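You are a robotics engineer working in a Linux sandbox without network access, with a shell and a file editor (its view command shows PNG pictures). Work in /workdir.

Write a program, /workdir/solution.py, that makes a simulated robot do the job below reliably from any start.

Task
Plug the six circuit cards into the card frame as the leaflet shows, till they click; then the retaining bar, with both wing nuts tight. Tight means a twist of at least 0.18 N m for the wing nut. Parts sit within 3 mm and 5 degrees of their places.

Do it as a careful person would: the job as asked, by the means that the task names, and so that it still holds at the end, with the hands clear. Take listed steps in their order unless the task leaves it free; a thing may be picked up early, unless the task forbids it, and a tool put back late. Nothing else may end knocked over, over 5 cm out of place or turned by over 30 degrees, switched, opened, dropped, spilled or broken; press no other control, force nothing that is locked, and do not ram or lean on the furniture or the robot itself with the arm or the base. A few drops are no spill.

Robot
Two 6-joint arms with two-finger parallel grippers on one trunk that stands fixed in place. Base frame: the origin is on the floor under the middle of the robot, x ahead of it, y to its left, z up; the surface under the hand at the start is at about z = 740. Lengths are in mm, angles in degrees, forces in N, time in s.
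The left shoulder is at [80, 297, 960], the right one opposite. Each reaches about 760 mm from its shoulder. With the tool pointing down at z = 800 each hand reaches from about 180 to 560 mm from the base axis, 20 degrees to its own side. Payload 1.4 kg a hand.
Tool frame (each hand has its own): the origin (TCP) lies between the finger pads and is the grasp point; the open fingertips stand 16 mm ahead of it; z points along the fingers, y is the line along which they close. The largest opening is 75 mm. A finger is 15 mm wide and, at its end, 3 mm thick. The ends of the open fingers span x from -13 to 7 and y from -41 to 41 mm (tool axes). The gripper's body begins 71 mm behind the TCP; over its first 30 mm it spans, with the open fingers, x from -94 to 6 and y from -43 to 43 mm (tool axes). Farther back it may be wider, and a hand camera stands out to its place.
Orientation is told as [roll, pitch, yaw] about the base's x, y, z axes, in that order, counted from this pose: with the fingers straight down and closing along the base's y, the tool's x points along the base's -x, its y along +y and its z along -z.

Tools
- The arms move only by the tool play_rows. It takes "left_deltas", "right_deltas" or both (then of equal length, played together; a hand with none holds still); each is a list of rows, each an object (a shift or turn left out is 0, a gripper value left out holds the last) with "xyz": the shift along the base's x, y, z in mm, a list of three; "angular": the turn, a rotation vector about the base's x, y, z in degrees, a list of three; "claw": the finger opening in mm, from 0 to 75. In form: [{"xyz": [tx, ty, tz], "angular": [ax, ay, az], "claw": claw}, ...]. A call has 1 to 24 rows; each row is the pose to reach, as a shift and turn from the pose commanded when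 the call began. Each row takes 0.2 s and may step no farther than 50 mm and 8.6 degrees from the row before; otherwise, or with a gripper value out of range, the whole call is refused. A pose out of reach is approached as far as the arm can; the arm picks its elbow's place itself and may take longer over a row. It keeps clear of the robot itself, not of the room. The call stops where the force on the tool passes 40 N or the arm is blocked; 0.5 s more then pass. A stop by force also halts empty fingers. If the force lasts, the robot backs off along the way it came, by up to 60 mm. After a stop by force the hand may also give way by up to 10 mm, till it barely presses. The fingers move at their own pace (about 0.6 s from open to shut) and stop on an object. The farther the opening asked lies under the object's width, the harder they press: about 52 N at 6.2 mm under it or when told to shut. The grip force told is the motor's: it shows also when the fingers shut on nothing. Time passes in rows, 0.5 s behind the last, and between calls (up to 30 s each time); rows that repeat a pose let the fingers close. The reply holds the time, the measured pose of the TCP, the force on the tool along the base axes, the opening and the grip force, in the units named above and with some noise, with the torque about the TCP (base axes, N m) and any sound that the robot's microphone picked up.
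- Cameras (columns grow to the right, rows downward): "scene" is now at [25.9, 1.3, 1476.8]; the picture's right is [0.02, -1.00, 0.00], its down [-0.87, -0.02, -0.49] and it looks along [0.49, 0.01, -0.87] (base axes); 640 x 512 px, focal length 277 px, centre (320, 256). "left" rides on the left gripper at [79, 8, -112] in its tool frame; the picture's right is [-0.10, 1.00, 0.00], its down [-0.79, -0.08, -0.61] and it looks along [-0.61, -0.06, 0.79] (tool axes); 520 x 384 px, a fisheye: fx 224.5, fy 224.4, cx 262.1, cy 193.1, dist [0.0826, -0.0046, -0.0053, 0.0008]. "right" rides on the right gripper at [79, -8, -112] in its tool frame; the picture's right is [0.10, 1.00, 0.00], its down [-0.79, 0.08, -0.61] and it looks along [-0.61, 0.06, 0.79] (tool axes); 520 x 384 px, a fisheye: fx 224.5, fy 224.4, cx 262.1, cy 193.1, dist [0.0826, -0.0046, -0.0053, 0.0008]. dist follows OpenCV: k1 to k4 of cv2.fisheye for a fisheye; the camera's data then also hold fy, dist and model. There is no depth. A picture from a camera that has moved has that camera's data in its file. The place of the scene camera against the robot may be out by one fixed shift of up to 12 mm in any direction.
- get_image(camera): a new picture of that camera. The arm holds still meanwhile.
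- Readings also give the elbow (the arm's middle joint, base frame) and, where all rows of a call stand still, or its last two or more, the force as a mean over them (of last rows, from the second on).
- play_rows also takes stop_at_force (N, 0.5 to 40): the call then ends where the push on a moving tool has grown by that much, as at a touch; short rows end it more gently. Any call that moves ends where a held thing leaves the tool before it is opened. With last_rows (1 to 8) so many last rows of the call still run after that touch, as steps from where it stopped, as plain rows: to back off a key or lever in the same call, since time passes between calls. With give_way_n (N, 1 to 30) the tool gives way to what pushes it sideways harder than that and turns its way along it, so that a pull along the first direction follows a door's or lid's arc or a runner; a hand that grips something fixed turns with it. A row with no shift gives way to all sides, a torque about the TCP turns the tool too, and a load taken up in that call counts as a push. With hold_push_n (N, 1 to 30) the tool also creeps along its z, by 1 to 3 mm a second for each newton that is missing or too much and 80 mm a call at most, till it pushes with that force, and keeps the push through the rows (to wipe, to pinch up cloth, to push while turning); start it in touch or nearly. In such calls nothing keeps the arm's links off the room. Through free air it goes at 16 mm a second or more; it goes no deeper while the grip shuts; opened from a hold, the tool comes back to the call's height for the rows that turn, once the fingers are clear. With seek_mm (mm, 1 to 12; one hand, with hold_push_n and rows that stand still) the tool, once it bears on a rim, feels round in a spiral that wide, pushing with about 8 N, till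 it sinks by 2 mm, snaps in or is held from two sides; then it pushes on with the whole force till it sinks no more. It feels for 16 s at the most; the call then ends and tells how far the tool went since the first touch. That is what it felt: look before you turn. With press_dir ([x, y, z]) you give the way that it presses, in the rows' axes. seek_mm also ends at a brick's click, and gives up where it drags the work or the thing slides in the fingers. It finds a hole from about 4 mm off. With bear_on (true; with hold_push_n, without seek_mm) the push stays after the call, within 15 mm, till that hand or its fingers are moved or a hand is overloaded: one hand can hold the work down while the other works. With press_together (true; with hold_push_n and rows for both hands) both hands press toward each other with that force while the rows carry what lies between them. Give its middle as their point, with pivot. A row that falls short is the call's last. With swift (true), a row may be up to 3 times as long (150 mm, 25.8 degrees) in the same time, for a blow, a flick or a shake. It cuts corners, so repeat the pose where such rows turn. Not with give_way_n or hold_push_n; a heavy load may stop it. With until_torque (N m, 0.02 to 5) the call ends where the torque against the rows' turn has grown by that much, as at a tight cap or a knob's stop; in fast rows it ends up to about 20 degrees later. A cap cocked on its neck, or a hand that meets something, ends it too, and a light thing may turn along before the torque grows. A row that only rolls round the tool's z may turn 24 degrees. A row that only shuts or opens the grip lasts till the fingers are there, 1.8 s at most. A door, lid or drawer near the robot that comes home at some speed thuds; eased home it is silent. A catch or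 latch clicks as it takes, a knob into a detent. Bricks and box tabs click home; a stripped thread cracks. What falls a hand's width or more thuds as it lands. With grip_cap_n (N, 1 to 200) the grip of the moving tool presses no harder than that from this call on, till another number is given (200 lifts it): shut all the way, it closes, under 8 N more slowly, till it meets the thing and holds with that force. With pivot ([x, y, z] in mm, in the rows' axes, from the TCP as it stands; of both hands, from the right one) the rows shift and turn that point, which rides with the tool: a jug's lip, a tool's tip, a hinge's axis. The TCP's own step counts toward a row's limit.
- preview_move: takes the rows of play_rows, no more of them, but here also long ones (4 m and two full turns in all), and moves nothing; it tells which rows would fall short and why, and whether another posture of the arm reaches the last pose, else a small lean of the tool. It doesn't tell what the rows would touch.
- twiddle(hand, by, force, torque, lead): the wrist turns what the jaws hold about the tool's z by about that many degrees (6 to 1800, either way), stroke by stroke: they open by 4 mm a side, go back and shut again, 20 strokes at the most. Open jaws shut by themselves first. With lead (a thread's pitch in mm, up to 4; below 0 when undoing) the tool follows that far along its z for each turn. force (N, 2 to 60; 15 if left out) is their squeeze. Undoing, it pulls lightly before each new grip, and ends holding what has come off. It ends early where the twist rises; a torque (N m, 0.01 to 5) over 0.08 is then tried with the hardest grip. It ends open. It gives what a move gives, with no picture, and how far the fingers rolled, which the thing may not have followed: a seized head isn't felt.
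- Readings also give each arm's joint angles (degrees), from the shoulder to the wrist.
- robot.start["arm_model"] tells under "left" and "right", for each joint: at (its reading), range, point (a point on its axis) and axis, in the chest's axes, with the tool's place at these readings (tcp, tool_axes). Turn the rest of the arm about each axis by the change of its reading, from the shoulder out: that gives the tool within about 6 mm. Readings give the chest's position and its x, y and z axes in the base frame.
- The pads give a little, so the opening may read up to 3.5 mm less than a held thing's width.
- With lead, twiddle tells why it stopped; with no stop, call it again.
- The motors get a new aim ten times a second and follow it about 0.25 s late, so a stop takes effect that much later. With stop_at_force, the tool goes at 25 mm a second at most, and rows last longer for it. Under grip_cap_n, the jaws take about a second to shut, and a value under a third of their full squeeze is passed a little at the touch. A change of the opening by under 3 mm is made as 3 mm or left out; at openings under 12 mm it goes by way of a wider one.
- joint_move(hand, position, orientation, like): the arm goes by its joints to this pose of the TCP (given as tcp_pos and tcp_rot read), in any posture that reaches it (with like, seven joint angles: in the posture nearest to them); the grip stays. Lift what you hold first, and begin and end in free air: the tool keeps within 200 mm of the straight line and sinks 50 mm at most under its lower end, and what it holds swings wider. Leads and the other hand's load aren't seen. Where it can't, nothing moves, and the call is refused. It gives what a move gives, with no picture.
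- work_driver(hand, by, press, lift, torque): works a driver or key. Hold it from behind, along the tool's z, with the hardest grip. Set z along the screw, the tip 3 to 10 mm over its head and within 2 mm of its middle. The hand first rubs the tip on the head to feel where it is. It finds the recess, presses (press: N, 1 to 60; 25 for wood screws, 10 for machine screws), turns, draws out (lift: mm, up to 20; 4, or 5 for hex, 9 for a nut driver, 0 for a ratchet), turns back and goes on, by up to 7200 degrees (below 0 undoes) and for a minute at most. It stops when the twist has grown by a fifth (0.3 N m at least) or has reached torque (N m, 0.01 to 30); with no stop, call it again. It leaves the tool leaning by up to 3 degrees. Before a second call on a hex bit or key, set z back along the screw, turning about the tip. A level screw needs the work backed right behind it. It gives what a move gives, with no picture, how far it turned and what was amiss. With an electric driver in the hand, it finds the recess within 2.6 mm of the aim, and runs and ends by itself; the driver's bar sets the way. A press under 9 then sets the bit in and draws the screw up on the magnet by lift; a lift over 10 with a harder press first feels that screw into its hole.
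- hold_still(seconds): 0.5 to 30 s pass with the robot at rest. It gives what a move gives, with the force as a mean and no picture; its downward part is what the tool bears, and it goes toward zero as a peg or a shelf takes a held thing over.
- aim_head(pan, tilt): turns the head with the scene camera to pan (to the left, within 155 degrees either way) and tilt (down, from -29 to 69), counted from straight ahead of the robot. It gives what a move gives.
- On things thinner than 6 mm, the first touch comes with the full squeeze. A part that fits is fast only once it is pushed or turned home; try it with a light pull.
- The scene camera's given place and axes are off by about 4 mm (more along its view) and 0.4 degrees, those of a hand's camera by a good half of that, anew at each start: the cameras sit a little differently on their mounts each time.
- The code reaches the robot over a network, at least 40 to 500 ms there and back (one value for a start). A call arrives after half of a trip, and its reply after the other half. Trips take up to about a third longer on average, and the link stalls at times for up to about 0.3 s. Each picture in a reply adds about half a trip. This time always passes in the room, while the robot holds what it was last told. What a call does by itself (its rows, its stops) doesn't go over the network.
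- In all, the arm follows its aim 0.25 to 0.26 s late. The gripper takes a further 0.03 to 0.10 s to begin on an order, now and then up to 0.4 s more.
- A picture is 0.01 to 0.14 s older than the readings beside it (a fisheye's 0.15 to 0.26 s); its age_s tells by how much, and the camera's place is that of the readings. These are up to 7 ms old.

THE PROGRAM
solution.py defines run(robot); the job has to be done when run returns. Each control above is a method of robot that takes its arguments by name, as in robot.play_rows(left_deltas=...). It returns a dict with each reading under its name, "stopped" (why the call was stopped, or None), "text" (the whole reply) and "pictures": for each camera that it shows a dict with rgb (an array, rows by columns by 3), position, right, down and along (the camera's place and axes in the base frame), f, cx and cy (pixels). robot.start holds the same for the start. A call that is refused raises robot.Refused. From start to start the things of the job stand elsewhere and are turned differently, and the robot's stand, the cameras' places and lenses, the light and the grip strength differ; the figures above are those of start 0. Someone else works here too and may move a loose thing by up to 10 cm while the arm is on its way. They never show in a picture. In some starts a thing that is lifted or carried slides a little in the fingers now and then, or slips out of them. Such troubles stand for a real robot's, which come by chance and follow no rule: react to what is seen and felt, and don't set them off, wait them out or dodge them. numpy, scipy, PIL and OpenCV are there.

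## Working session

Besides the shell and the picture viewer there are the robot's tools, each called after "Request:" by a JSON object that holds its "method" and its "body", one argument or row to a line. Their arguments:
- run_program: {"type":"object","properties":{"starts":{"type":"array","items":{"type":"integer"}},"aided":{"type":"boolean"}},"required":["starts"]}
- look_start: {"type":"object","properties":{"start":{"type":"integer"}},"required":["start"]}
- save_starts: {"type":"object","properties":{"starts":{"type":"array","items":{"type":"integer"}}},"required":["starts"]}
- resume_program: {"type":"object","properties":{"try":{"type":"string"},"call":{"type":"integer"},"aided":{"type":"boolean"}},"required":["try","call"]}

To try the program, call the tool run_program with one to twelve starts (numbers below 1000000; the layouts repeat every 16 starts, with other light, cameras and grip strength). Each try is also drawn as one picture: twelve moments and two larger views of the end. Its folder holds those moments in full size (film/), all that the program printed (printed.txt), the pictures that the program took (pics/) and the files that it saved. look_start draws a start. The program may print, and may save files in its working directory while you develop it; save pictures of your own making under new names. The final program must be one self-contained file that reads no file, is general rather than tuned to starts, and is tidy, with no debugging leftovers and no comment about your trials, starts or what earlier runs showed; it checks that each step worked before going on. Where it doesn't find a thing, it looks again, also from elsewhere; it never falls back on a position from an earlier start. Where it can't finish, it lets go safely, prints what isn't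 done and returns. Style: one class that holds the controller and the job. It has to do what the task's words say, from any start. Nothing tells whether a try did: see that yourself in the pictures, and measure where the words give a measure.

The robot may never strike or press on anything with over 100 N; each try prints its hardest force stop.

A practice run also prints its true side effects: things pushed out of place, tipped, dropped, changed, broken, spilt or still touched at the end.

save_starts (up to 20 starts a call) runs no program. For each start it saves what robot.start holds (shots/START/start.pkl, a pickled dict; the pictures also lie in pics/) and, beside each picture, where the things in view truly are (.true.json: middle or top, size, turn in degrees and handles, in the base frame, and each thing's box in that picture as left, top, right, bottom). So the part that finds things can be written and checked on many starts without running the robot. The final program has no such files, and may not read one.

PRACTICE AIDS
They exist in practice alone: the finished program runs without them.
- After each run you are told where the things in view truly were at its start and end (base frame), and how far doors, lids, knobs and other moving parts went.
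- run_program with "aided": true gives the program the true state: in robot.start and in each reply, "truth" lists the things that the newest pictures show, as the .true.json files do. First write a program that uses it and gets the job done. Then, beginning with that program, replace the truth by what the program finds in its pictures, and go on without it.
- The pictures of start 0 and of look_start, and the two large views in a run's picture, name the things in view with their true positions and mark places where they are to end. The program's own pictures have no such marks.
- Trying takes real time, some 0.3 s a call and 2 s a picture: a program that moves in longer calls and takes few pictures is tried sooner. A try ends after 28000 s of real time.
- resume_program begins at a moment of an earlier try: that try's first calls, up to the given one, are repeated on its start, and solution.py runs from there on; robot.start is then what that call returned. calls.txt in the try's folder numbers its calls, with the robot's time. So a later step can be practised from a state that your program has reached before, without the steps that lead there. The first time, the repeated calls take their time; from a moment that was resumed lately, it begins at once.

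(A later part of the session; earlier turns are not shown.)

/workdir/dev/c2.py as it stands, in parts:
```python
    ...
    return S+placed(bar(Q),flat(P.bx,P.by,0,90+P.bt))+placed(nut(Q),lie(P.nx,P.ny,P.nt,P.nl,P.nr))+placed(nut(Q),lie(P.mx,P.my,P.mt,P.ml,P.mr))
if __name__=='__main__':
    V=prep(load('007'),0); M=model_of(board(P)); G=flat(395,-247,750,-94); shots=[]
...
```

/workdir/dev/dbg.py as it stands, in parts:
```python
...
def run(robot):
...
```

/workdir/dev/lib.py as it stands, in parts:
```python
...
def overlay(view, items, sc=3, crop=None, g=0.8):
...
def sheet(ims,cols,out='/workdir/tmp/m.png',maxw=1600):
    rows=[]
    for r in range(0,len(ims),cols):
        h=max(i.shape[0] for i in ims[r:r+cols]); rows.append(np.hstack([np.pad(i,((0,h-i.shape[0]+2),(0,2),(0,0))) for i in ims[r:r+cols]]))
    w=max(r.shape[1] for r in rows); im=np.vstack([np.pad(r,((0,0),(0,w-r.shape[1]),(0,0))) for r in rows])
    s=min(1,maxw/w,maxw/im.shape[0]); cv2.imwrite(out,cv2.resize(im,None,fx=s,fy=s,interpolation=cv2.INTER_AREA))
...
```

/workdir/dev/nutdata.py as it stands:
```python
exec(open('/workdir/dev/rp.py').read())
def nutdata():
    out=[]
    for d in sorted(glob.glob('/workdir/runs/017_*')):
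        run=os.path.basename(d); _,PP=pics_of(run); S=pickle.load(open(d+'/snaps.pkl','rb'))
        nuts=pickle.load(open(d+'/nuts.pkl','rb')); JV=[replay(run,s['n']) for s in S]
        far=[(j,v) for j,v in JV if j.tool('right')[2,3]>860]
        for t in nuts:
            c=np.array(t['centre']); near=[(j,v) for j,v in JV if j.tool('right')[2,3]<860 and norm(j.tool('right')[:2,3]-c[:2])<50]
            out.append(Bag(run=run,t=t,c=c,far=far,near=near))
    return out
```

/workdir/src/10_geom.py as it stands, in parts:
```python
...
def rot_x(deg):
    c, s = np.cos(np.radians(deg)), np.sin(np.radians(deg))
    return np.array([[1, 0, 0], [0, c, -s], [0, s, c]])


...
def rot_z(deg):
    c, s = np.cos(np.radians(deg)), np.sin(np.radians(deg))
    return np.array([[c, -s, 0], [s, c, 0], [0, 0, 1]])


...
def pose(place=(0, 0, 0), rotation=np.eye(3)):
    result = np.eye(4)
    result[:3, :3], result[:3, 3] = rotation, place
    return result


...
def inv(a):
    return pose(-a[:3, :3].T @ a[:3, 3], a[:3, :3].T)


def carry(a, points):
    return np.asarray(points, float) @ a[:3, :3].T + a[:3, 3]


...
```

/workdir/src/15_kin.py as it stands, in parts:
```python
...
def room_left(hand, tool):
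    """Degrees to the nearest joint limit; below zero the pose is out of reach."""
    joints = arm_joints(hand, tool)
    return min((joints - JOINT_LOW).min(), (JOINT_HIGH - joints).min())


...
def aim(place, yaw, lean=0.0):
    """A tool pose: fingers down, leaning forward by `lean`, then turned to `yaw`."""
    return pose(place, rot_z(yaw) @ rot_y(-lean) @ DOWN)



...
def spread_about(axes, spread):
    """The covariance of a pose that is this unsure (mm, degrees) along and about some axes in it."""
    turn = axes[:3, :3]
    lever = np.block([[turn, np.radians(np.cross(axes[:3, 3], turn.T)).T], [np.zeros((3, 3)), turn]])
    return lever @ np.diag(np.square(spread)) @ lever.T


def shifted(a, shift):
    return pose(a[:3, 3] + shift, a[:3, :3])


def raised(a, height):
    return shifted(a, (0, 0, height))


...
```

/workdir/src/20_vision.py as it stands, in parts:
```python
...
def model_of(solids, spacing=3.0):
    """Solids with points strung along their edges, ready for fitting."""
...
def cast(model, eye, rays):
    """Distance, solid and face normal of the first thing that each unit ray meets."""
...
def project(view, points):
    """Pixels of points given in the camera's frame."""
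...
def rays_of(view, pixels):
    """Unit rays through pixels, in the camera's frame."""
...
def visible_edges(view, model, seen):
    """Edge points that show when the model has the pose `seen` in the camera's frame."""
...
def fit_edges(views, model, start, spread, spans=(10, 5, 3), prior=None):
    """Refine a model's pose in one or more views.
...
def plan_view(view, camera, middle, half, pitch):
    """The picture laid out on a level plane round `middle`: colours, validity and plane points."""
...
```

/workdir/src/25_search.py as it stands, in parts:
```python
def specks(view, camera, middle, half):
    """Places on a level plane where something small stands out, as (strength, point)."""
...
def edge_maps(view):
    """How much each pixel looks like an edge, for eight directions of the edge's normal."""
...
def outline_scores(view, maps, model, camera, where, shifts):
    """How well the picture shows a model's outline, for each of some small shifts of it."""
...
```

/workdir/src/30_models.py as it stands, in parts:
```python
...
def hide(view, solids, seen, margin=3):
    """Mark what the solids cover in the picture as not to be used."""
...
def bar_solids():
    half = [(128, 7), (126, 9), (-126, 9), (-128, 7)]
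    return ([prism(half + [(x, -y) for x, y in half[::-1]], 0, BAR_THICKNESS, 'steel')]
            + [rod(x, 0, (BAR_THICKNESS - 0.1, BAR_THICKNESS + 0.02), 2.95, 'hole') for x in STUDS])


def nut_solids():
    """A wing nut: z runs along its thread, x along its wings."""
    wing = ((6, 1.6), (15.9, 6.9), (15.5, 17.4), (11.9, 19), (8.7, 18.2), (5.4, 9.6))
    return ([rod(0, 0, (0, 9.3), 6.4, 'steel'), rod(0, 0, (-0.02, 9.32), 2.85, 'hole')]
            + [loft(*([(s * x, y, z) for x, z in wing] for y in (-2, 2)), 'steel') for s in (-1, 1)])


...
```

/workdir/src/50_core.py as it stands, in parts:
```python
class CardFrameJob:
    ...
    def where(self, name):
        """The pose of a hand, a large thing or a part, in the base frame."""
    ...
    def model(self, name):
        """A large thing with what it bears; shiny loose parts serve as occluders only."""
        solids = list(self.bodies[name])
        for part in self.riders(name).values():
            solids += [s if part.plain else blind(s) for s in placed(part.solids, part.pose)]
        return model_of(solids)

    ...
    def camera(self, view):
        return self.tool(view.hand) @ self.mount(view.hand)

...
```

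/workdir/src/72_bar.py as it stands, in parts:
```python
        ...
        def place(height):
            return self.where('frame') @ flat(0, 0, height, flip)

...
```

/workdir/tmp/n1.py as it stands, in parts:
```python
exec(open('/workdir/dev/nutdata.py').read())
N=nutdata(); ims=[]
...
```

View /workdir/tmp/m.png

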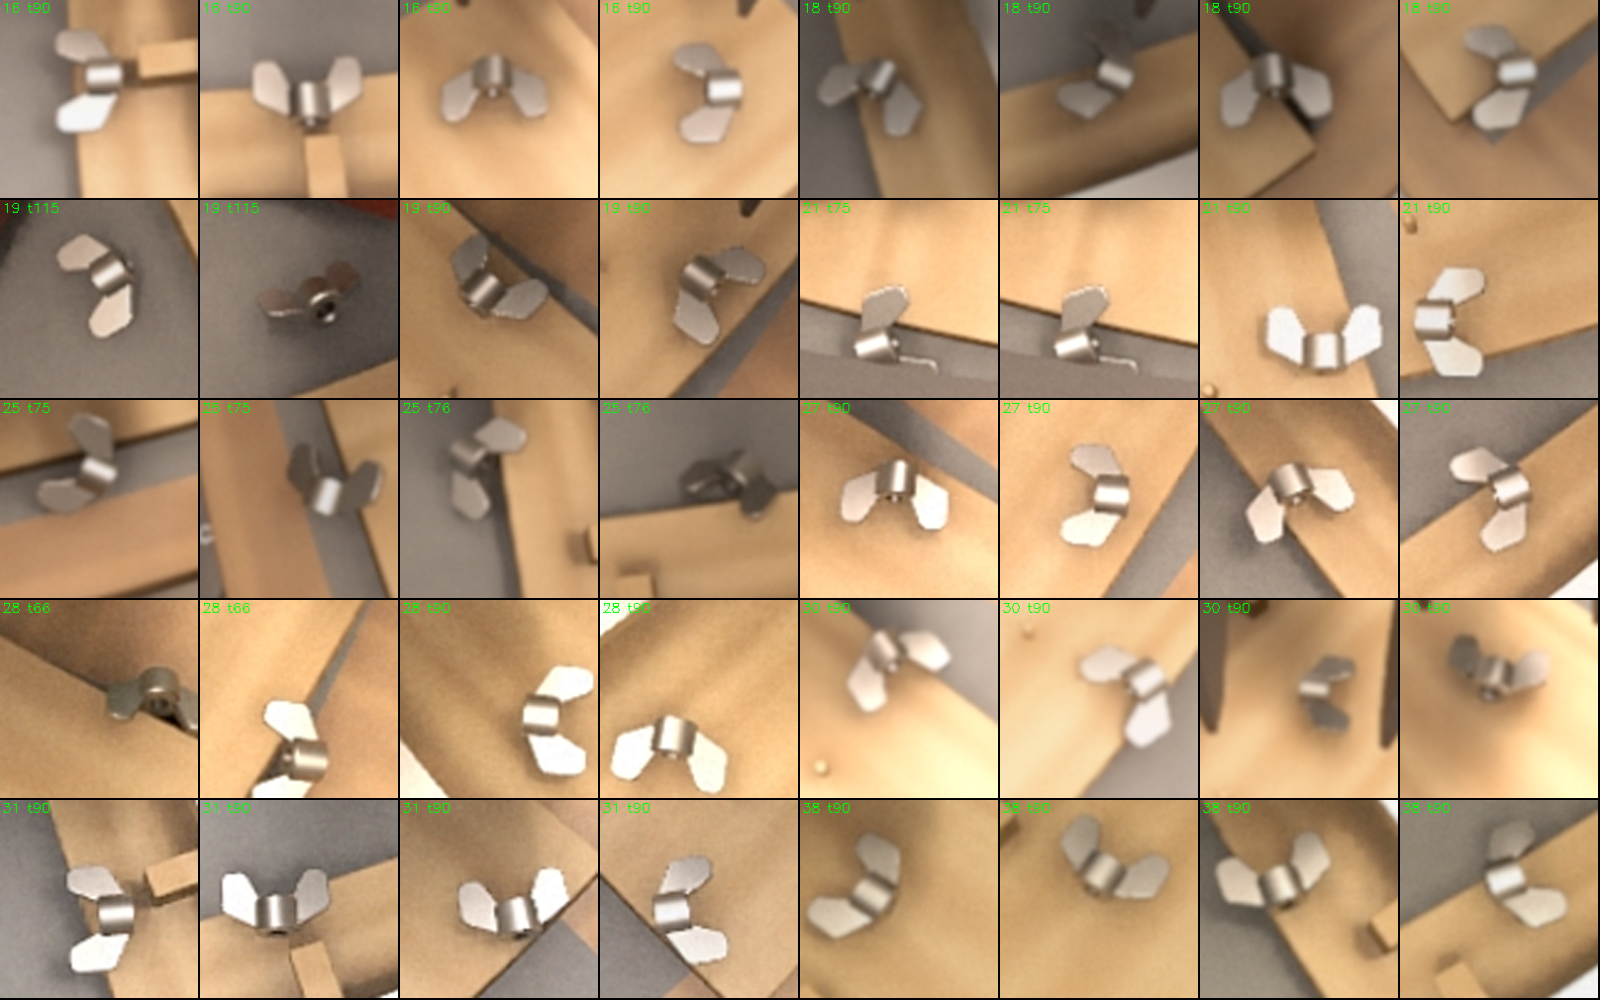

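```bash
cd /workdir; cat > tmp/n2.py <<'E'
exec(open('/workdir/dev/nutdata.py').read())
N=nutdata(); ims=[]
M=model_of(nut_solids(),1.3)
corners=np.vstack([s.corners for s in M.solids])
def rests(step=15):
    out=[]
    for tilt,roll in ((90,0),(115,0),(72,-22),(72,22),(66,0),(0,0)):
        for yaw in range(0,180 if tilt==0 else 360,step):
            R=rot_z(yaw)@rot_x(tilt)@rot_z(roll)
            mid=R@(0,0,9)
            out.append((tilt,roll,pose((-mid[0],-mid[1],-(corners@R.T)[:,2].min()),R)))
    return out
RS=rests()
def search(j,v,c,reach=15):
    cam=j.camera(v); w=v.beyond; maps=edge_maps(w)
    t=np.arange(-reach,reach+.1,1.0); shifts=np.array([(a,b,0) for a in t for b in t])
    res=[]
    for tilt,roll,P in RS:
        W=shifted(P,(c[0],c[1],745))
        s=outline_scores(w,maps,M,cam,W,shifts); k=s.argmax(); res.append((s[k],tilt,roll,shifted(W,shifts[k])))
    res.sort(key=lambda r:-r[0]); return res
if __name__=='__main__':
  for n in N:
    for j,v in (n.near+n.near)[:2]:
        t0=time.time(); res=search(j,v,n.c); t1=time.time()-t0
        cam=j.camera(v); fits=[]
        for s,tilt,roll,W in res[:8]:
            f=fit_edges([(v.beyond,inv(cam))],M,W,[8,8,8,10,10,10],(4,3,2)); fits.append((f.quality,s,tilt,roll,f.pose))
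        q,s,tilt,roll,W=max(fits,key=lambda f:f[0]+f[1])
        print(n.run[9:],n.t['tilt'],n.t['yaw'],'| s%.2f top %.2f q%.2f'%(s,res[0][0],q),tilt,roll,'tilt %.0f roll %.0f yaw %.0f'%(np.degrees(np.arccos(W[2,2])),np.degrees(np.arcsin(W[2,0])),np.degrees(np.arctan2(W[1,0],W[0,0]))),carry(W,(0,0,9.5))-n.c,'%.1fs'%t1)
        px=project(v,carry(inv(cam),carry(W,(0,0,9)))).round().astype(int)
        x0,y0=np.clip(px[0]-33,0,440),np.clip(px[1]-33,0,304)
        im=overlay(v,[(M,inv(cam)@W)],3,(x0,y0,x0+66,y0+66)); cv2.putText(im,n.run[9:]+' t%d'%n.t['tilt'],(2,12),0,0.45,(0,255,0)); ims.append(im)
  sheet(ims,8)
E
python3 tmp/n2.py
```

```text
16 90 174.0 | s0.56 top 0.56 q0.76 90 0 tilt 89 roll -3 yaw 173 [ 7.46  2.33 -4.04] 0.4s
16 90 174.0 | s0.49 top 0.52 q0.70 90 0 tilt 88 roll 0 yaw 174 [ 3.94  3.53 -4.33] 0.4s
16 90 -125.0 | s0.42 top 0.42 q0.60 90 0 tilt 91 roll -4 yaw -123 [ 3.37 -0.88 -2.85] 0.4s
16 90 -125.0 | s0.43 top 0.43 q0.74 90 0 tilt 87 roll -9 yaw -125 [ 5.15  1.46 -4.93] 0.4s
18 90 -137.0 | s0.56 top 0.56 q0.57 66 0 tilt 91 roll -7 yaw -135 [ 6.33  6.9  -5.3 ] 0.4s
18 90 -137.0 | s0.40 top 0.40 q0.52 90 0 tilt 88 roll -11 yaw -138 [ 6.53  9.98 -5.59] 0.5s
18 90 -123.0 | s0.60 top 0.61 q0.62 115 0 tilt 102 roll 3 yaw -124 [ 6.81  3.5  -1.05] 0.5s
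18 90 -123.0 | s0.53 top 0.53 q0.72 90 0 tilt 91 roll -8 yaw -123 [ 6.16  5.53 -2.03] 0.5s
19 115 -1.0 | s0.56 top 0.56 q0.78 115 0 tilt 115 roll -4 yaw 179 [ 6.07 -4.07 -5.02] 0.5s
19 115 -1.0 | s0.36 top 0.36 q0.58 115 0 tilt 119 roll -0 yaw 178 [ 3.99 -1.83  0.92] 0.5s
19 90 -1.0 | s0.57 top 0.57 q0.75 90 0 tilt 93 roll 4 yaw 0 [ 4.56 -2.77 -0.81] 0.4s
19 90 -1.0 | s0.50 top 0.50 q0.74 115 0 tilt 99 roll 7 yaw -2 [ 7.35 -1.35 -4.62] 0.4s
21 75 33.0 | s0.38 top 0.40 q0.53 72 22 tilt 71 roll 16 yaw 88 [-9.21 -8.74  2.46] 0.4s
21 75 33.0 | s0.38 top 0.40 q0.53 72 22 tilt 71 roll 16 yaw 88 [-9.21 -8.74  2.46] 0.4s
21 90 70.0 | s0.61 top 0.61 q0.78 66 0 tilt 93 roll -1 yaw 71 [-14.11  -3.25  -0.67] 0.4s
21 90 70.0 | s0.60 top 0.60 q0.77 72 22 tilt 86 roll 15 yaw 69 [-14.95  -1.15  -5.07] 0.5s
25 75 137.0 | s0.46 top 0.46 q0.70 72 -22 tilt 78 roll -21 yaw 139 [10.76  2.48  2.36] 0.4s
25 75 137.0 | s0.41 top 0.45 q0.60 72 -22 tilt 76 roll -26 yaw 137 [10.84  2.75 -0.58] 0.5s
25 76 -40.0 | s0.43 top 0.47 q0.59 115 0 tilt 101 roll 2 yaw -38 [11.51  3.98  0.15] 0.5s
25 76 -40.0 | s0.42 top 0.42 q0.47 72 22 tilt 70 roll 23 yaw -40 [11.39  2.79  0.85] 0.5s
27 90 -146.0 | s0.63 top 0.63 q0.75 66 0 tilt 89 roll -2 yaw -146 [ 1.12 -0.45 -2.47] 0.5s
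27 90 -146.0 | s0.59 top 0.59 q0.83 115 0 tilt 93 roll -6 yaw -146 [ 1.53  1.31 -2.26] 0.5s
27 90 -97.0 | s0.61 top 0.61 q0.76 66 0 tilt 90 roll 4 yaw -98 [ 0.29 -0.34 -3.22] 0.5s
27 90 -97.0 | s0.62 top 0.62 q0.78 72 -22 tilt 88 roll -18 yaw -95 [ 0.41  2.77 -6.58] 0.5s
28 66 -163.0 | s0.42 top 0.42 q0.48 0 0 tilt 7 roll 1 yaw 1 [-8.24 -2.57 10.62] 0.5s
28 66 -163.0 | s0.40 top 0.49 q0.77 90 0 tilt 77 roll -5 yaw -162 [-17.7   -5.86  -0.36] 0.5s
28 90 -55.0 | s0.54 top 0.55 q0.84 90 0 tilt 89 roll 5 yaw -56 [-17.01  -7.54  -2.13] 0.4s
28 90 -55.0 | s0.56 top 0.56 q0.79 115 0 tilt 104 roll -1 yaw -55 [-17.63  -5.94   0.13] 0.4s
30 90 -111.0 | s0.49 top 0.53 q0.73 115 0 tilt 102 roll 5 yaw -113 [ 7.35 -8.77 -2.2 ] 0.4s
30 90 -111.0 | s0.46 top 0.49 q0.74 115 0 tilt 100 roll -3 yaw -112 [ 8.33 -7.06 -1.76] 0.4s
30 90 27.0 | s0.43 top 0.43 q0.60 90 0 tilt 89 roll 2 yaw 26 [10.41 -6.73 -3.82] 0.4s
30 90 27.0 | s0.33 top 0.34 q0.58 90 0 tilt 96 roll 3 yaw 26 [ 7.76 -9.23 -1.52] 0.4s
31 90 168.0 | s0.65 top 0.65 q0.83 90 0 tilt 91 roll -3 yaw 169 [-4.7   0.61 -4.13] 0.4s
31 90 168.0 | s0.62 top 0.62 q0.82 66 0 tilt 79 roll 1 yaw 169 [-6.21  1.83 -1.71] 0.5s
31 90 59.0 | s0.69 top 0.69 q0.81 90 0 tilt 92 roll -2 yaw 59 [-4.85 -2.08 -0.41] 0.4s
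31 90 59.0 | s0.64 top 0.64 q0.84 90 0 tilt 88 roll 4 yaw 59 [-4.2  -0.82 -2.88] 0.4s
38 90 104.0 | s0.60 top 0.60 q0.73 90 0 tilt 93 roll -2 yaw 104 [ 9.59  5.46 -2.48] 0.4s
38 90 104.0 | s0.48 top 0.48 q0.68 90 0 tilt 92 roll 5 yaw 104 [ 9.81  5.7  -2.48] 0.4s
38 90 85.0 | s0.62 top 0.62 q0.74 90 0 tilt 91 roll 1 yaw 85 [ 9.68  2.58 -1.96] 0.4s
38 90 85.0 | s0.56 top 0.56 q0.71 90 0 tilt 95 roll 3 yaw 86 [ 8.39  4.1  -3.18] 0.4s
```

View /workdir/tmp/m.png

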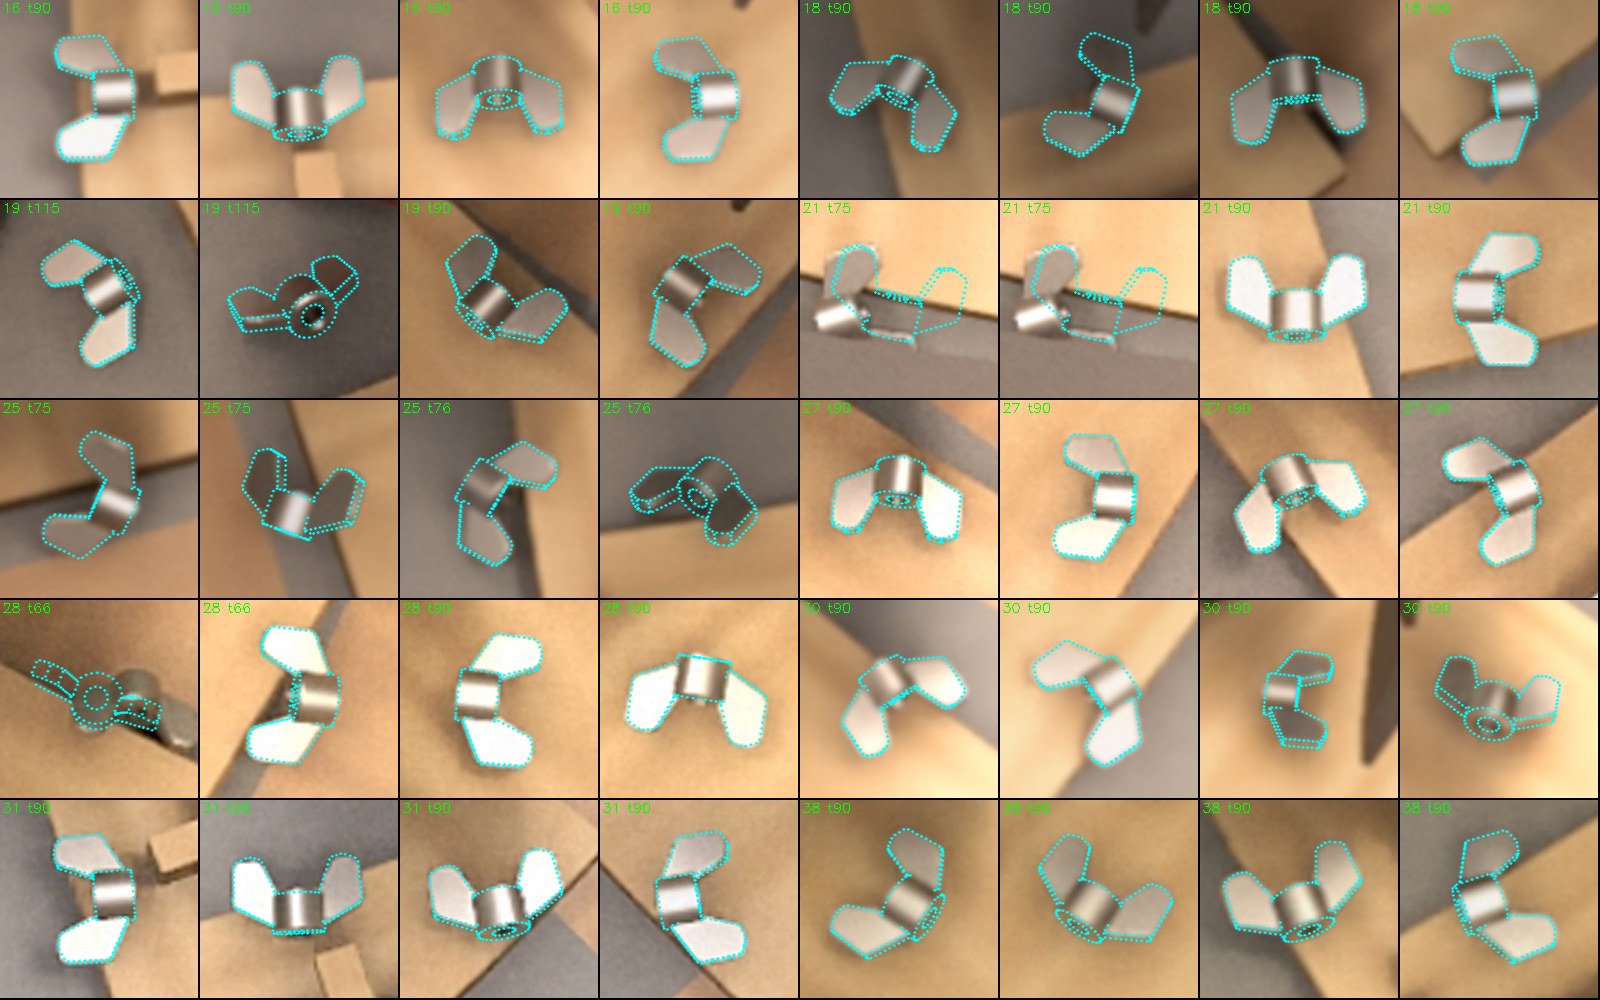

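```bash
cd /workdir; cat > tmp/n3.py <<'E'
__name__='x'
exec(open('/workdir/tmp/n2.py').read())
seen=set()
for n in N:
    if n.run in seen: continue
    seen.add(n.run); T=[m.c for m in N if m.run==n.run]
    for j,v in n.far:
        cam=j.camera(v); w=v.beyond; B=j.where('clamp board')
        hide(w,[s for s in j.bodies['clamp board'] if s.colour=='strip']+bar_solids()[:0],inv(cam)@B,2)
        hide(w,bar_solids()[:1],inv(cam)@j.where('bar'),2)
        hide(w,[s for s in j.bodies['frame'] if s.edges],inv(cam)@j.where('frame'),3)
        out=[]
        for st,p in specks(w,cam,B[:3,3]+(0,0,10),210)[:7]:
            true=min(norm(p[:2]-t[:2]) for t in T)<26
            if true or st>0.2:
                r=search(j,v,p,9)
                f=max((fit_edges([(w,inv(cam))],M,x[3],[4,4,4,8,8,8],(3,2)) for x in r[:3]),key=lambda f:f.quality)
                out.append('%s%.2f/%.2f/%.2f'%('*' if true else '',st,r[0][0],f.quality))
        print(n.run[9:],' '.join(out))
E
python3 tmp/n3.py
```

```text
16 0.76/0.52/0.52 *0.76/0.46/0.68 *0.57/0.60/0.81 0.55/0.45/0.49 0.51/0.25/0.30 0.41/0.30/0.40 0.40/0.27/0.34
16 0.81/0.51/0.46 *0.73/0.46/0.74 0.68/0.38/0.47 0.53/0.27/0.39 0.49/0.34/0.33
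18 0.54/0.32/0.39 0.52/0.47/0.37 0.50/0.27/0.27 *0.50/0.41/0.62 0.48/0.28/0.29 0.37/0.48/0.31 0.36/0.42/0.49
18 *0.67/0.67/0.76 0.53/0.43/0.24 0.52/0.55/0.27 0.48/0.27/0.25 0.44/0.20/0.26
19 0.85/0.27/0.35 *0.61/0.56/0.78 0.51/0.35/0.47 *0.43/0.50/0.61 0.28/0.53/0.61 0.24/0.34/0.57
19 *0.77/0.70/0.80 0.52/0.34/0.36 *0.39/0.39/0.57 0.39/0.25/0.37 0.23/0.48/0.50
21 0.84/0.28/0.34 *0.72/0.50/0.71 0.67/0.30/0.47 *0.65/0.66/0.84 0.55/0.62/0.56 0.54/0.59/0.54 0.54/0.59/0.54
21 0.82/0.25/0.45 0.68/0.29/0.42 0.42/0.31/0.40 0.41/0.40/0.62
25 0.69/0.31/0.38 0.63/0.31/0.38 0.62/0.32/0.39 0.61/0.32/0.38 0.60/0.24/0.29 0.60/0.34/0.35 0.49/0.30/0.34
25 0.67/0.29/0.28 0.64/0.27/0.30 0.49/0.30/0.33 0.40/0.35/0.42
27 0.83/0.32/0.40 *0.77/0.60/0.82 *0.61/0.60/0.77 0.41/0.29/0.50 0.32/0.26/0.44 0.22/0.15/0.38
27 0.84/0.34/0.42 *0.65/0.60/0.83 0.48/0.32/0.36 0.47/0.34/0.41
28 *0.72/0.64/0.82 *0.68/0.44/0.74 0.56/0.27/0.39 0.52/0.33/0.48 0.45/0.32/0.53 0.41/0.55/0.66 0.23/0.23/0.33
28 0.53/0.35/0.47 0.52/0.31/0.51 0.48/0.49/0.58 0.44/0.55/0.50 0.42/0.42/0.54
30 *0.57/0.42/0.67 *0.55/0.57/0.74
30 *0.71/0.47/0.71 *0.60/0.54/0.73 0.47/0.28/0.33 0.35/0.30/0.30
31 0.91/0.53/0.60 0.85/0.31/0.52 *0.75/0.69/0.86 *0.62/0.69/0.80 0.57/0.50/0.58 0.50/0.33/0.45 0.41/0.46/0.57
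31 0.97/0.51/0.49 0.65/0.46/0.57 0.51/0.33/0.39 0.51/0.26/0.49
38 0.87/0.51/0.50 0.85/0.56/0.50 *0.64/0.69/0.81 *0.60/0.42/0.66 0.59/0.43/0.55 0.36/0.32/0.45 0.21/0.18/0.27
38 0.90/0.53/0.51 0.74/0.46/0.47 0.72/0.66/0.72 *0.65/0.60/0.75 0.52/0.30/0.36 0.47/0.31/0.41
```

```bash
cd /workdir; cat > src/25_search.py <<'E'

def edge_maps(image, free):
    """How much each pixel looks like a short edge, for eight directions of the edge's normal."""
    down, across = np.gradient(np.log(cv2.GaussianBlur(image, (0, 0), 0.8) + 15), axis=(0, 1))
    maps, straight = [], 0
    for angle in np.arange(24) * np.pi / 24:
        c, s = np.cos(angle), np.sin(angle)
        slope = norm(c * across + s * down, axis=2) - 0.7 * norm(c * down - s * across, axis=2)
        slope = np.maximum(slope, 0).astype(np.float32)
        maps.append(slope ** 2 / (slope ** 2 + 0.06 ** 2))
        end = np.round((-13 * s, 13 * c)).astype(int)
        line = cv2.line(np.zeros((27, 27), np.uint8), 13 - end, 13 + end, 1)
        straight = np.maximum(straight, cv2.morphologyEx(maps[-1], cv2.MORPH_OPEN, line))
    return np.maximum(np.array(maps[::3]) - 0.8 * cv2.dilate(straight, np.ones((2, 2))), 0) * free


def directions(normals):
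    return np.round(np.arctan2(normals[:, 1], normals[:, 0]) * 8 / np.pi).astype(int) % 8


def silhouette(view, model, seen):
    """Pixels and normals of the edges that part a model from what lies behind it."""
    _, pixels, normals = visible_edges(view, model, seen)
    inside = [cast(model, inv(seen)[:3, 3], rays_of(view, pixels + side * normals) @ seen[:3, :3])[1] >= 0
              for side in (-0.8, 0.8)]
    return pixels[inside[0] != inside[1]], normals[inside[0] != inside[1]]


def likely_places(view, camera, model, rests, middle, half):
    """Places on a level plane where a small thing's outline shows, as (score, point), best first."""
    colours, valid, points = plan_view(view, camera, middle, half, 1.0)
    maps = [cv2.GaussianBlur(m, (0, 0), 0.8) for m in edge_maps(colours, cv2.erode(valid, np.ones((5, 5))))]
    above = Bag(focal=np.array([1e3, 1e3]), centre=np.array([24.0, 24.0]), dist=None,
                free=np.ones((49, 49), np.float32))
    from_above = pose((0, 0, 1e3), np.array([[0, 1, 0], [1, 0, 0], [0, 0, -1]]))
    score = 0
    for rest in rests:
        pixels, normals = silhouette(above, model, from_above @ rest)
        kernels = np.zeros((8, 49, 49), np.float32)
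        np.add.at(kernels, (directions(normals), *np.round(pixels.T[::-1]).astype(int)), 1 / len(pixels))
        score = np.maximum(score, sum(cv2.filter2D(m, -1, k) for m, k in zip(maps, kernels)))
    peaks = (score == cv2.dilate(score, np.ones((31, 31)))) & (score > 0.05)
    return sorted(zip(score[peaks].tolist(), points[peaks]), key=lambda place: -place[0])


def outline_scores(view, maps, model, camera, where, shifts):
    """How well the picture shows a model's outline, for each of some small shifts of it."""
    pixels, normals = silhouette(view, model, inv(camera) @ where)
    middle = carry(where, model.points.mean(0))
    moves = project(view, carry(inv(camera), middle + shifts)) - project(view, carry(inv(camera), middle))
    columns, rows = np.round(pixels + moves[:, None]).astype(int).T
    found = maps[directions(normals)[:, None], rows.clip(0, maps.shape[1] - 1), columns.clip(0, maps.shape[2] - 1)]
    return found.sum(0) / (len(pixels) + 12)

E
cat > tmp/n3.py <<'E'
__name__='x'
exec(open('/workdir/tmp/n2.py').read().replace('edge_maps(w)','edge_maps(w.image,w.free)'))
seen=set()
flatr=[P for t,r,P in RS if t==90]
for n in N:
    if n.run in seen: continue
    seen.add(n.run); T=[m.c for m in N if m.run==n.run]
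    for j,v in n.far:
        cam=j.camera(v); w=v.beyond; B=j.where('clamp board')
        hide(w,[s for s in j.bodies['clamp board'] if s.colour=='strip']+bar_solids()[:0],inv(cam)@B,2)
        hide(w,bar_solids()[:1],inv(cam)@j.where('bar'),2)
        hide(w,[s for s in j.bodies['frame'] if s.edges],inv(cam)@j.where('frame'),3)
        out=[]; t0=time.time(); C=likely_places(w,cam,M,flatr,B[:3,3]+(0,0,14),210); t0=time.time()-t0
        for k,(st,p) in enumerate(C[:12]):
            true=min(norm(p[:2]-t[:2]) for t in T)<26
            if true or k<5:
                r=search(j,v,p,12)
                f=max((fit_edges([(w,inv(cam))],M,x[3],[4,4,4,8,8,8],(3,2)) for x in r[:3]),key=lambda f:f.quality)
                out.append('%s%.2f/%.2f/%.2f'%('*' if true else '',st,r[0][0],f.quality))
        print(n.run[9:],' '.join(out),'%.1fs'%t0)
E
python3 tmp/n3.py
```

```text
16 *0.53/0.64/0.81 *0.39/0.49/0.68 0.18/0.34/0.49 0.14/0.39/0.51 0.09/0.35/0.41 1.2s
16 *0.51/0.50/0.74 0.15/0.29/0.48 0.12/0.33/0.48 0.08/0.22/0.42 0.07/0.08/0.32 1.1s
18 *0.37/0.40/0.62 0.19/0.37/0.37 0.12/0.21/0.58 0.11/0.31/0.32 0.07/0.10/0.29 1.1s
18 *0.60/0.61/0.76 0.16/0.31/0.27 0.14/0.23/0.30 0.06/0.08/0.27 1.2s
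19 *0.51/0.54/0.62 *0.40/0.51/0.79 0.11/0.20/0.56 0.10/0.13/0.33 0.08/0.25/0.47 1.2s
19 *0.53/0.55/0.80 *0.26/0.35/0.58 0.09/0.30/0.36 0.07/0.11/0.28 0.07/0.26/0.44 1.2s
21 *0.60/0.64/0.84 *0.33/0.37/0.71 0.20/0.18/0.48 0.12/0.17/0.36 0.09/0.11/0.33 1.1s
21 0.09/0.14/0.57 0.08/0.13/0.56 0.06/0.06/0.44 0.06/0.07/0.27 0.06/0.09/0.33 1.1s
25 *0.28/0.32/0.56 0.06/0.15/0.36 0.06/0.33/0.41 0.05/0.07/0.27 1.2s
25 0.06/0.08/0.27 0.06/0.11/0.41 1.1s
27 *0.59/0.59/0.77 *0.57/0.59/0.77 0.16/0.18/0.38 0.12/0.11/0.39 0.09/0.07/0.45 1.2s
27 *0.66/0.59/0.83 0.06/0.09/0.41 0.06/0.15/0.34 0.05/0.13/0.33 0.05/0.11/0.40 1.1s
28 *0.61/0.65/0.82 *0.46/0.42/0.74 0.15/0.42/0.58 0.14/0.17/0.35 0.13/0.17/0.68 1.1s
28 0.19/0.41/0.60 0.17/0.20/0.67 0.15/0.23/0.50 0.13/0.16/0.60 0.12/0.15/0.51 *0.08/0.30/0.80 1.1s
30 *0.47/0.52/0.71 *0.31/0.41/0.67 0.10/0.11/0.24 1.1s
30 *0.49/0.43/0.66 *0.41/0.48/0.69 1.1s
31 *0.63/0.64/0.86 *0.55/0.63/0.81 0.22/0.49/0.58 0.20/0.42/0.67 0.12/0.12/0.43 1.2s
31 0.20/0.40/0.64 0.20/0.37/0.47 0.14/0.26/0.59 0.08/0.13/0.49 0.07/0.13/0.33 1.2s
38 *0.58/0.60/0.81 *0.28/0.47/0.64 0.21/0.35/0.40 0.11/0.38/0.46 0.09/0.46/0.50 1.1s
38 *0.53/0.63/0.75 0.23/0.36/0.47 0.12/0.33/0.55 0.11/0.29/0.42 0.07/0.19/0.50 1.2s
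```

```bash
cd /workdir; cat > tmp/n4.py <<'E'
exec(open('/workdir/dev/nutdata.py').read())
N=nutdata(); ims=[]
M=model_of(nut_solids(),1.3)
corners=np.vstack([s.corners for s in M.solids])
def resting(tilt,roll,yaw):
    R=rot_z(yaw)@rot_x(tilt)@rot_z(roll); mid=R@(0,0,9)
    return pose((-mid[0],-mid[1],-(corners@R.T)[:,2].min()),R)
RS=[(t,r,h,raised(resting(t,r,y),h)) for t,r,hs in ((90,0,(0,10)),(115,0,(0,10)),(74,-22,(0,)),(74,22,(0,)),(66,0,(0,)),(0,0,(0,10))) for h in hs for y in range(0,360 if t else 180,15)]
for n in N:
    if len(n.near)<2: continue
    B0=n.far[0][0].where('clamp board')
    # candidate from the first near view
    V=[(v.beyond,inv(j.where('clamp board'))@j.camera(v)) for j,v in n.near[:2]]
    c=carry(inv(B0),n.c); c[2]=14
    cand=[p for s,p in likely_places(V[0][0],V[0][1],M,[r[3] for r in RS[:24]],c,45)[:1]+likely_places(V[1][0],V[1][1],M,[r[3] for r in RS[:24]],c,45)[:1] if s>0.15]
    c=np.mean(cand,0); c[2]=0
    t=np.arange(-14,14.1,1.0); shifts=np.array([(a,b,0) for a in t for b in t]); t0=time.time()
    maps=[edge_maps(v.image,v.free) for v,_ in V]; res=[]
    for tilt,roll,h,P in RS:
        W=shifted(P,c)
        S=[outline_scores(v,m,M,cam,W,shifts).reshape(29,29).astype(np.float32) for (v,cam),m in zip(V,maps)]
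        s=sum(x+cv2.dilate(x,np.ones((3,3))) for x in S).ravel()/4
        res.append((s.max(),tilt,roll,h,shifted(W,shifts[s.argmax()])))
    res.sort(key=lambda r:-r[0]); fits=[]
    for s,tilt,roll,h,W in res[:6]:
        axes=inv(W)@pose(carry(W,(0,0,9)))
        f=fit_edges([(v,inv(cam)) for v,cam in V],M,W,spread_about(axes,[5,5,1,4,4,10]),(3,3,2)); fits.append((f.quality,s,tilt,roll,h,f.pose))
    q,s,tilt,roll,h,W=max(fits,key=lambda f:f[0]+f[1])
    Ww=B0@W
    print(n.run[9:],n.t['tilt'],n.t['yaw'],n.c[2],[('clamp board' in [] ) for _ in V][:0],'| s%.2f top %.2f q%.2f'%(s,res[0][0],q),tilt,roll,h,'tilt %.0f roll %.0f yaw %.0f z %.1f'%(np.degrees(np.arccos(Ww[2,2])),np.degrees(np.arcsin(Ww[2,0])),np.degrees(np.arctan2(Ww[1,0],Ww[0,0])),carry(Ww,(0,0,9.5))[2]),'%.1fs'%(time.time()-t0))
    for (v,cam),(j,v0) in zip(V,n.near):
        px=project(v,carry(inv(cam),carry(W,(0,0,9)))).round().astype(int)
        x0,y0=np.clip(px[0]-33,0,440),np.clip(px[1]-33,0,304)
        im=overlay(v0,[(M,inv(cam)@W)],3,(x0,y0,x0+66,y0+66)); cv2.putText(im,n.run[9:]+' t%d'%n.t['tilt'],(2,12),0,0.45,(0,255,0)); ims.append(im)
sheet(ims,8)
E
python3 tmp/n4.py
```

```text
16 90 174.0 756.0 [] | s0.48 top 0.48 q0.68 90 0 10 tilt 91 roll -1 yaw 174 z 756.3 1.2s
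16 90 -125.0 756.0 [] | s0.45 top 0.45 q0.65 90 0 10 tilt 89 roll -3 yaw -124 z 755.7 1.2s
18 90 -137.0 756.0 [] | s0.41 top 0.41 q0.51 90 0 10 tilt 90 roll -0 yaw -136 z 756.8 1.1s
18 90 -123.0 756.0 [] | s0.46 top 0.46 q0.64 90 0 10 tilt 91 roll -1 yaw -123 z 757.1 1.2s
19 115 -1.0 746.0 [] | s0.45 top 0.45 q0.66 115 0 0 tilt 117 roll -0 yaw 179 z 745.8 1.2s
19 90 -1.0 756.0 [] | s0.40 top 0.40 q0.71 90 0 10 tilt 92 roll 2 yaw -1 z 756.0 1.2s
21 90 70.0 756.0 [] | s0.60 top 0.60 q0.78 90 0 10 tilt 92 roll -2 yaw 70 z 757.1 1.3s
25 75 137.0 749.0 [] | s0.36 top 0.36 q0.63 74 -22 0 tilt 77 roll -25 yaw 137 z 749.2 1.3s
25 76 -40.0 749.0 [] | s0.38 top 0.38 q0.52 74 22 0 tilt 72 roll 23 yaw -39 z 748.3 1.3s
27 90 -146.0 756.0 [] | s0.50 top 0.50 q0.78 90 0 10 tilt 91 roll -0 yaw -146 z 756.7 1.3s
27 90 -97.0 756.0 [] | s0.60 top 0.60 q0.77 90 0 10 tilt 92 roll 1 yaw -98 z 756.4 1.3s
28 66 -163.0 750.0 [] | s0.40 top 0.40 q0.72 74 -22 0 tilt 70 roll -12 yaw -166 z 751.0 1.3s
28 90 -55.0 756.0 [] | s0.55 top 0.55 q0.81 90 0 10 tilt 91 roll 1 yaw -57 z 756.3 1.3s
30 90 -111.0 756.0 [] | s0.46 top 0.51 q0.70 115 0 10 tilt 104 roll 1 yaw -111 z 757.0 1.2s
30 90 27.0 756.0 [] | s0.32 top 0.32 q0.58 90 0 10 tilt 93 roll -2 yaw 25 z 756.8 1.2s
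31 90 168.0 756.0 [] | s0.57 top 0.57 q0.83 90 0 10 tilt 91 roll 1 yaw 168 z 755.9 1.3s
31 90 59.0 756.0 [] | s0.44 top 0.44 q0.82 90 0 10 tilt 91 roll -1 yaw 59 z 756.3 1.3s
38 90 104.0 756.0 [] | s0.42 top 0.43 q0.71 90 0 10 tilt 92 roll 0 yaw 102 z 755.6 1.2s
38 90 85.0 756.0 [] | s0.48 top 0.48 q0.71 90 0 10 tilt 90 roll 1 yaw 84 z 756.6 1.3s
```

```bash
cd /workdir; grep -h -B3 -A3 "body" runs/017_start21/trace.txt | cut -c1-330 | head -40; grep -l preview dev/*.py; grep -h "preview" -A3 runs/00*/calls.txt | head -10 | cut -c1-300; grep -rh "would" runs/00*/printed.txt | head -5 | cut -c1-500
```

```text
11 24s sight clamp board q0.79 n239 [-1.38 1.2 4.19 0.79 0.58 0.04] 6.01
11 24s sight frame q0.78 n1438 [-0.05 -1.4 2.65 0.35 0.04 0.05] 6.22
11 24s route -0.27 0 13
12 27s TEXT right hand out of reach, approached as far as the arm can: row 7 (row 7: the arm would meet the robot's body; short by 5.0 mm and 8.0 degrees)
12 27s cut
13 28s route 0.00 0 7
14 29s TEXT right hand out of reach, approached as far as the arm can: row 1 (row 1: the arm would meet the robot's body; short by 3.0 mm and 6.0 degrees)
14 29s cut
15 29s route 0.00 0 7
16 30s TEXT right hand out of reach, approached as far as the arm can: row 1 (row 1: the arm would meet the robot's body; short by 4.0 mm and 8.0 degrees)
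16 30s cut
17 30s route 0.00 0 10
19 34s PIC right
dev/e5.py
64 72.2 s preview_move
--
64 55.1 s preview_move
{'stopped': None, 'text': 'left hand would fall short: row 1 (row 1: joint 4 at its end (1 is at the shoulder); short by 298.0 mm and 0.0 degrees; no clear posture reaches the last pose from here)', 'left hand would fall short': 'row 1 (row 1: joint 4 at its end (1 is at the shoulder); short by 298.0 mm and 0.0 degrees; no clear posture reaches the last pose from here)', 'truth': [{'name': 'card frame', 'centre': [427.0, 31.0, 804.0], 'size': [256.0, 125.0, 127.0], 'yaw': -70.0, 'tilt': 0, 'foot
{'stopped': None, 'text': 'left hand would fall short: row 1 (row 1: joint 4 at its end (1 is at the shoulder); short by 298.0 mm and 0.0 degrees; no clear posture reaches the last pose from here)', 'left hand would fall short': 'row 1 (row 1: joint 4 at its end (1 is at the shoulder); short by 298.0 mm and 0.0 degrees; no clear posture reaches the last pose from here)', 'truth': [{'name': 'card frame', 'centre': [395.0, 10.0, 804.0], 'size': [256.0, 125.0, 127.0], 'yaw': 162.0, 'tilt': 0, 'foot
```

```bash
cd /workdir; cat dev/ed.py; cat > tmp/r1.py <<'E'
exec(open('/workdir/dev/lib.py').read())
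for z in (765,868):
  print('z',z)
  for lean in (-35,-25,0,15,30,45,55):
    out=[]
    for h in (0,30,45,60,90,-30,-45,-60,-90):
        ok=[r for r in range(100,750,5) if room_left('right',aim((60+r,-300,z),h,lean))>3]
        out.append('%d:%s'%(h,'%d-%d'%(ok[0],ok[-1]) if ok else '-'))
    print(lean,' '.join(out))
E
python3 tmp/r1.py
```

```text
def sub(f,a,b):
    f='/workdir/src/'+[x for x in __import__('os').listdir('/workdir/src') if x.startswith(f)][0]
    s=open(f).read(); assert s.count(a)==1,(f,a,s.count(a)); open(f,'w').write(s.replace(a,b))
z 765
-35 0:100-310 30:100-335 45:100-360 60:100-400 90:100-500 -30:100-335 -45:100-360 -60:100-400 -90:100-500
-25 0:100-365 30:100-385 45:100-405 60:100-440 90:100-510 -30:100-385 -45:100-405 -60:100-440 -90:100-510
0 0:100-485 30:100-490 45:100-495 60:105-505 90:125-525 -30:100-490 -45:100-495 -60:105-505 -90:125-525
15 0:150-550 30:150-545 45:145-545 60:140-540 90:130-530 -30:150-545 -45:145-545 -60:140-540 -90:130-530
30 0:220-610 30:205-600 45:185-585 60:160-570 90:125-525 -30:205-600 -45:185-585 -60:160-570 -90:125-525
45 0:280-670 30:255-650 45:215-630 60:150-595 90:290-510 -30:255-650 -45:215-630 -60:150-595 -90:290-510
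55 0:310-700 30:280-680 45:230-655 60:160-610 90:460-490 -30:280-680 -45:230-655 -60:160-610 -90:460-490
z 868
-35 0:100-240 30:100-260 45:100-295 60:100-340 90:100-480 -30:100-260 -45:100-295 -60:100-340 -90:100-480
-25 0:100-305 30:100-325 45:100-350 60:100-390 90:100-490 -30:100-325 -45:100-350 -60:100-390 -90:100-490
0 0:100-460 30:100-465 45:100-470 60:100-480 90:100-500 -30:100-465 -45:100-470 -60:100-480 -90:100-500
15 0:100-530 30:100-525 45:100-520 60:100-520 90:100-500 -30:100-525 -45:100-520 -60:100-520 -90:100-500
30 0:100-595 30:100-585 45:100-570 60:100-550 90:125-490 -30:100-585 -45:100-570 -60:100-550 -90:125-490
45 0:210-660 30:100-640 45:100-615 60:115-580 90:290-470 -30:100-640 -45:100-615 -60:115-580 -90:290-470
55 0:280-695 30:115-675 45:130-645 60:160-600 90:- -30:115-675 -45:130-645 -60:160-600 -90:-
```

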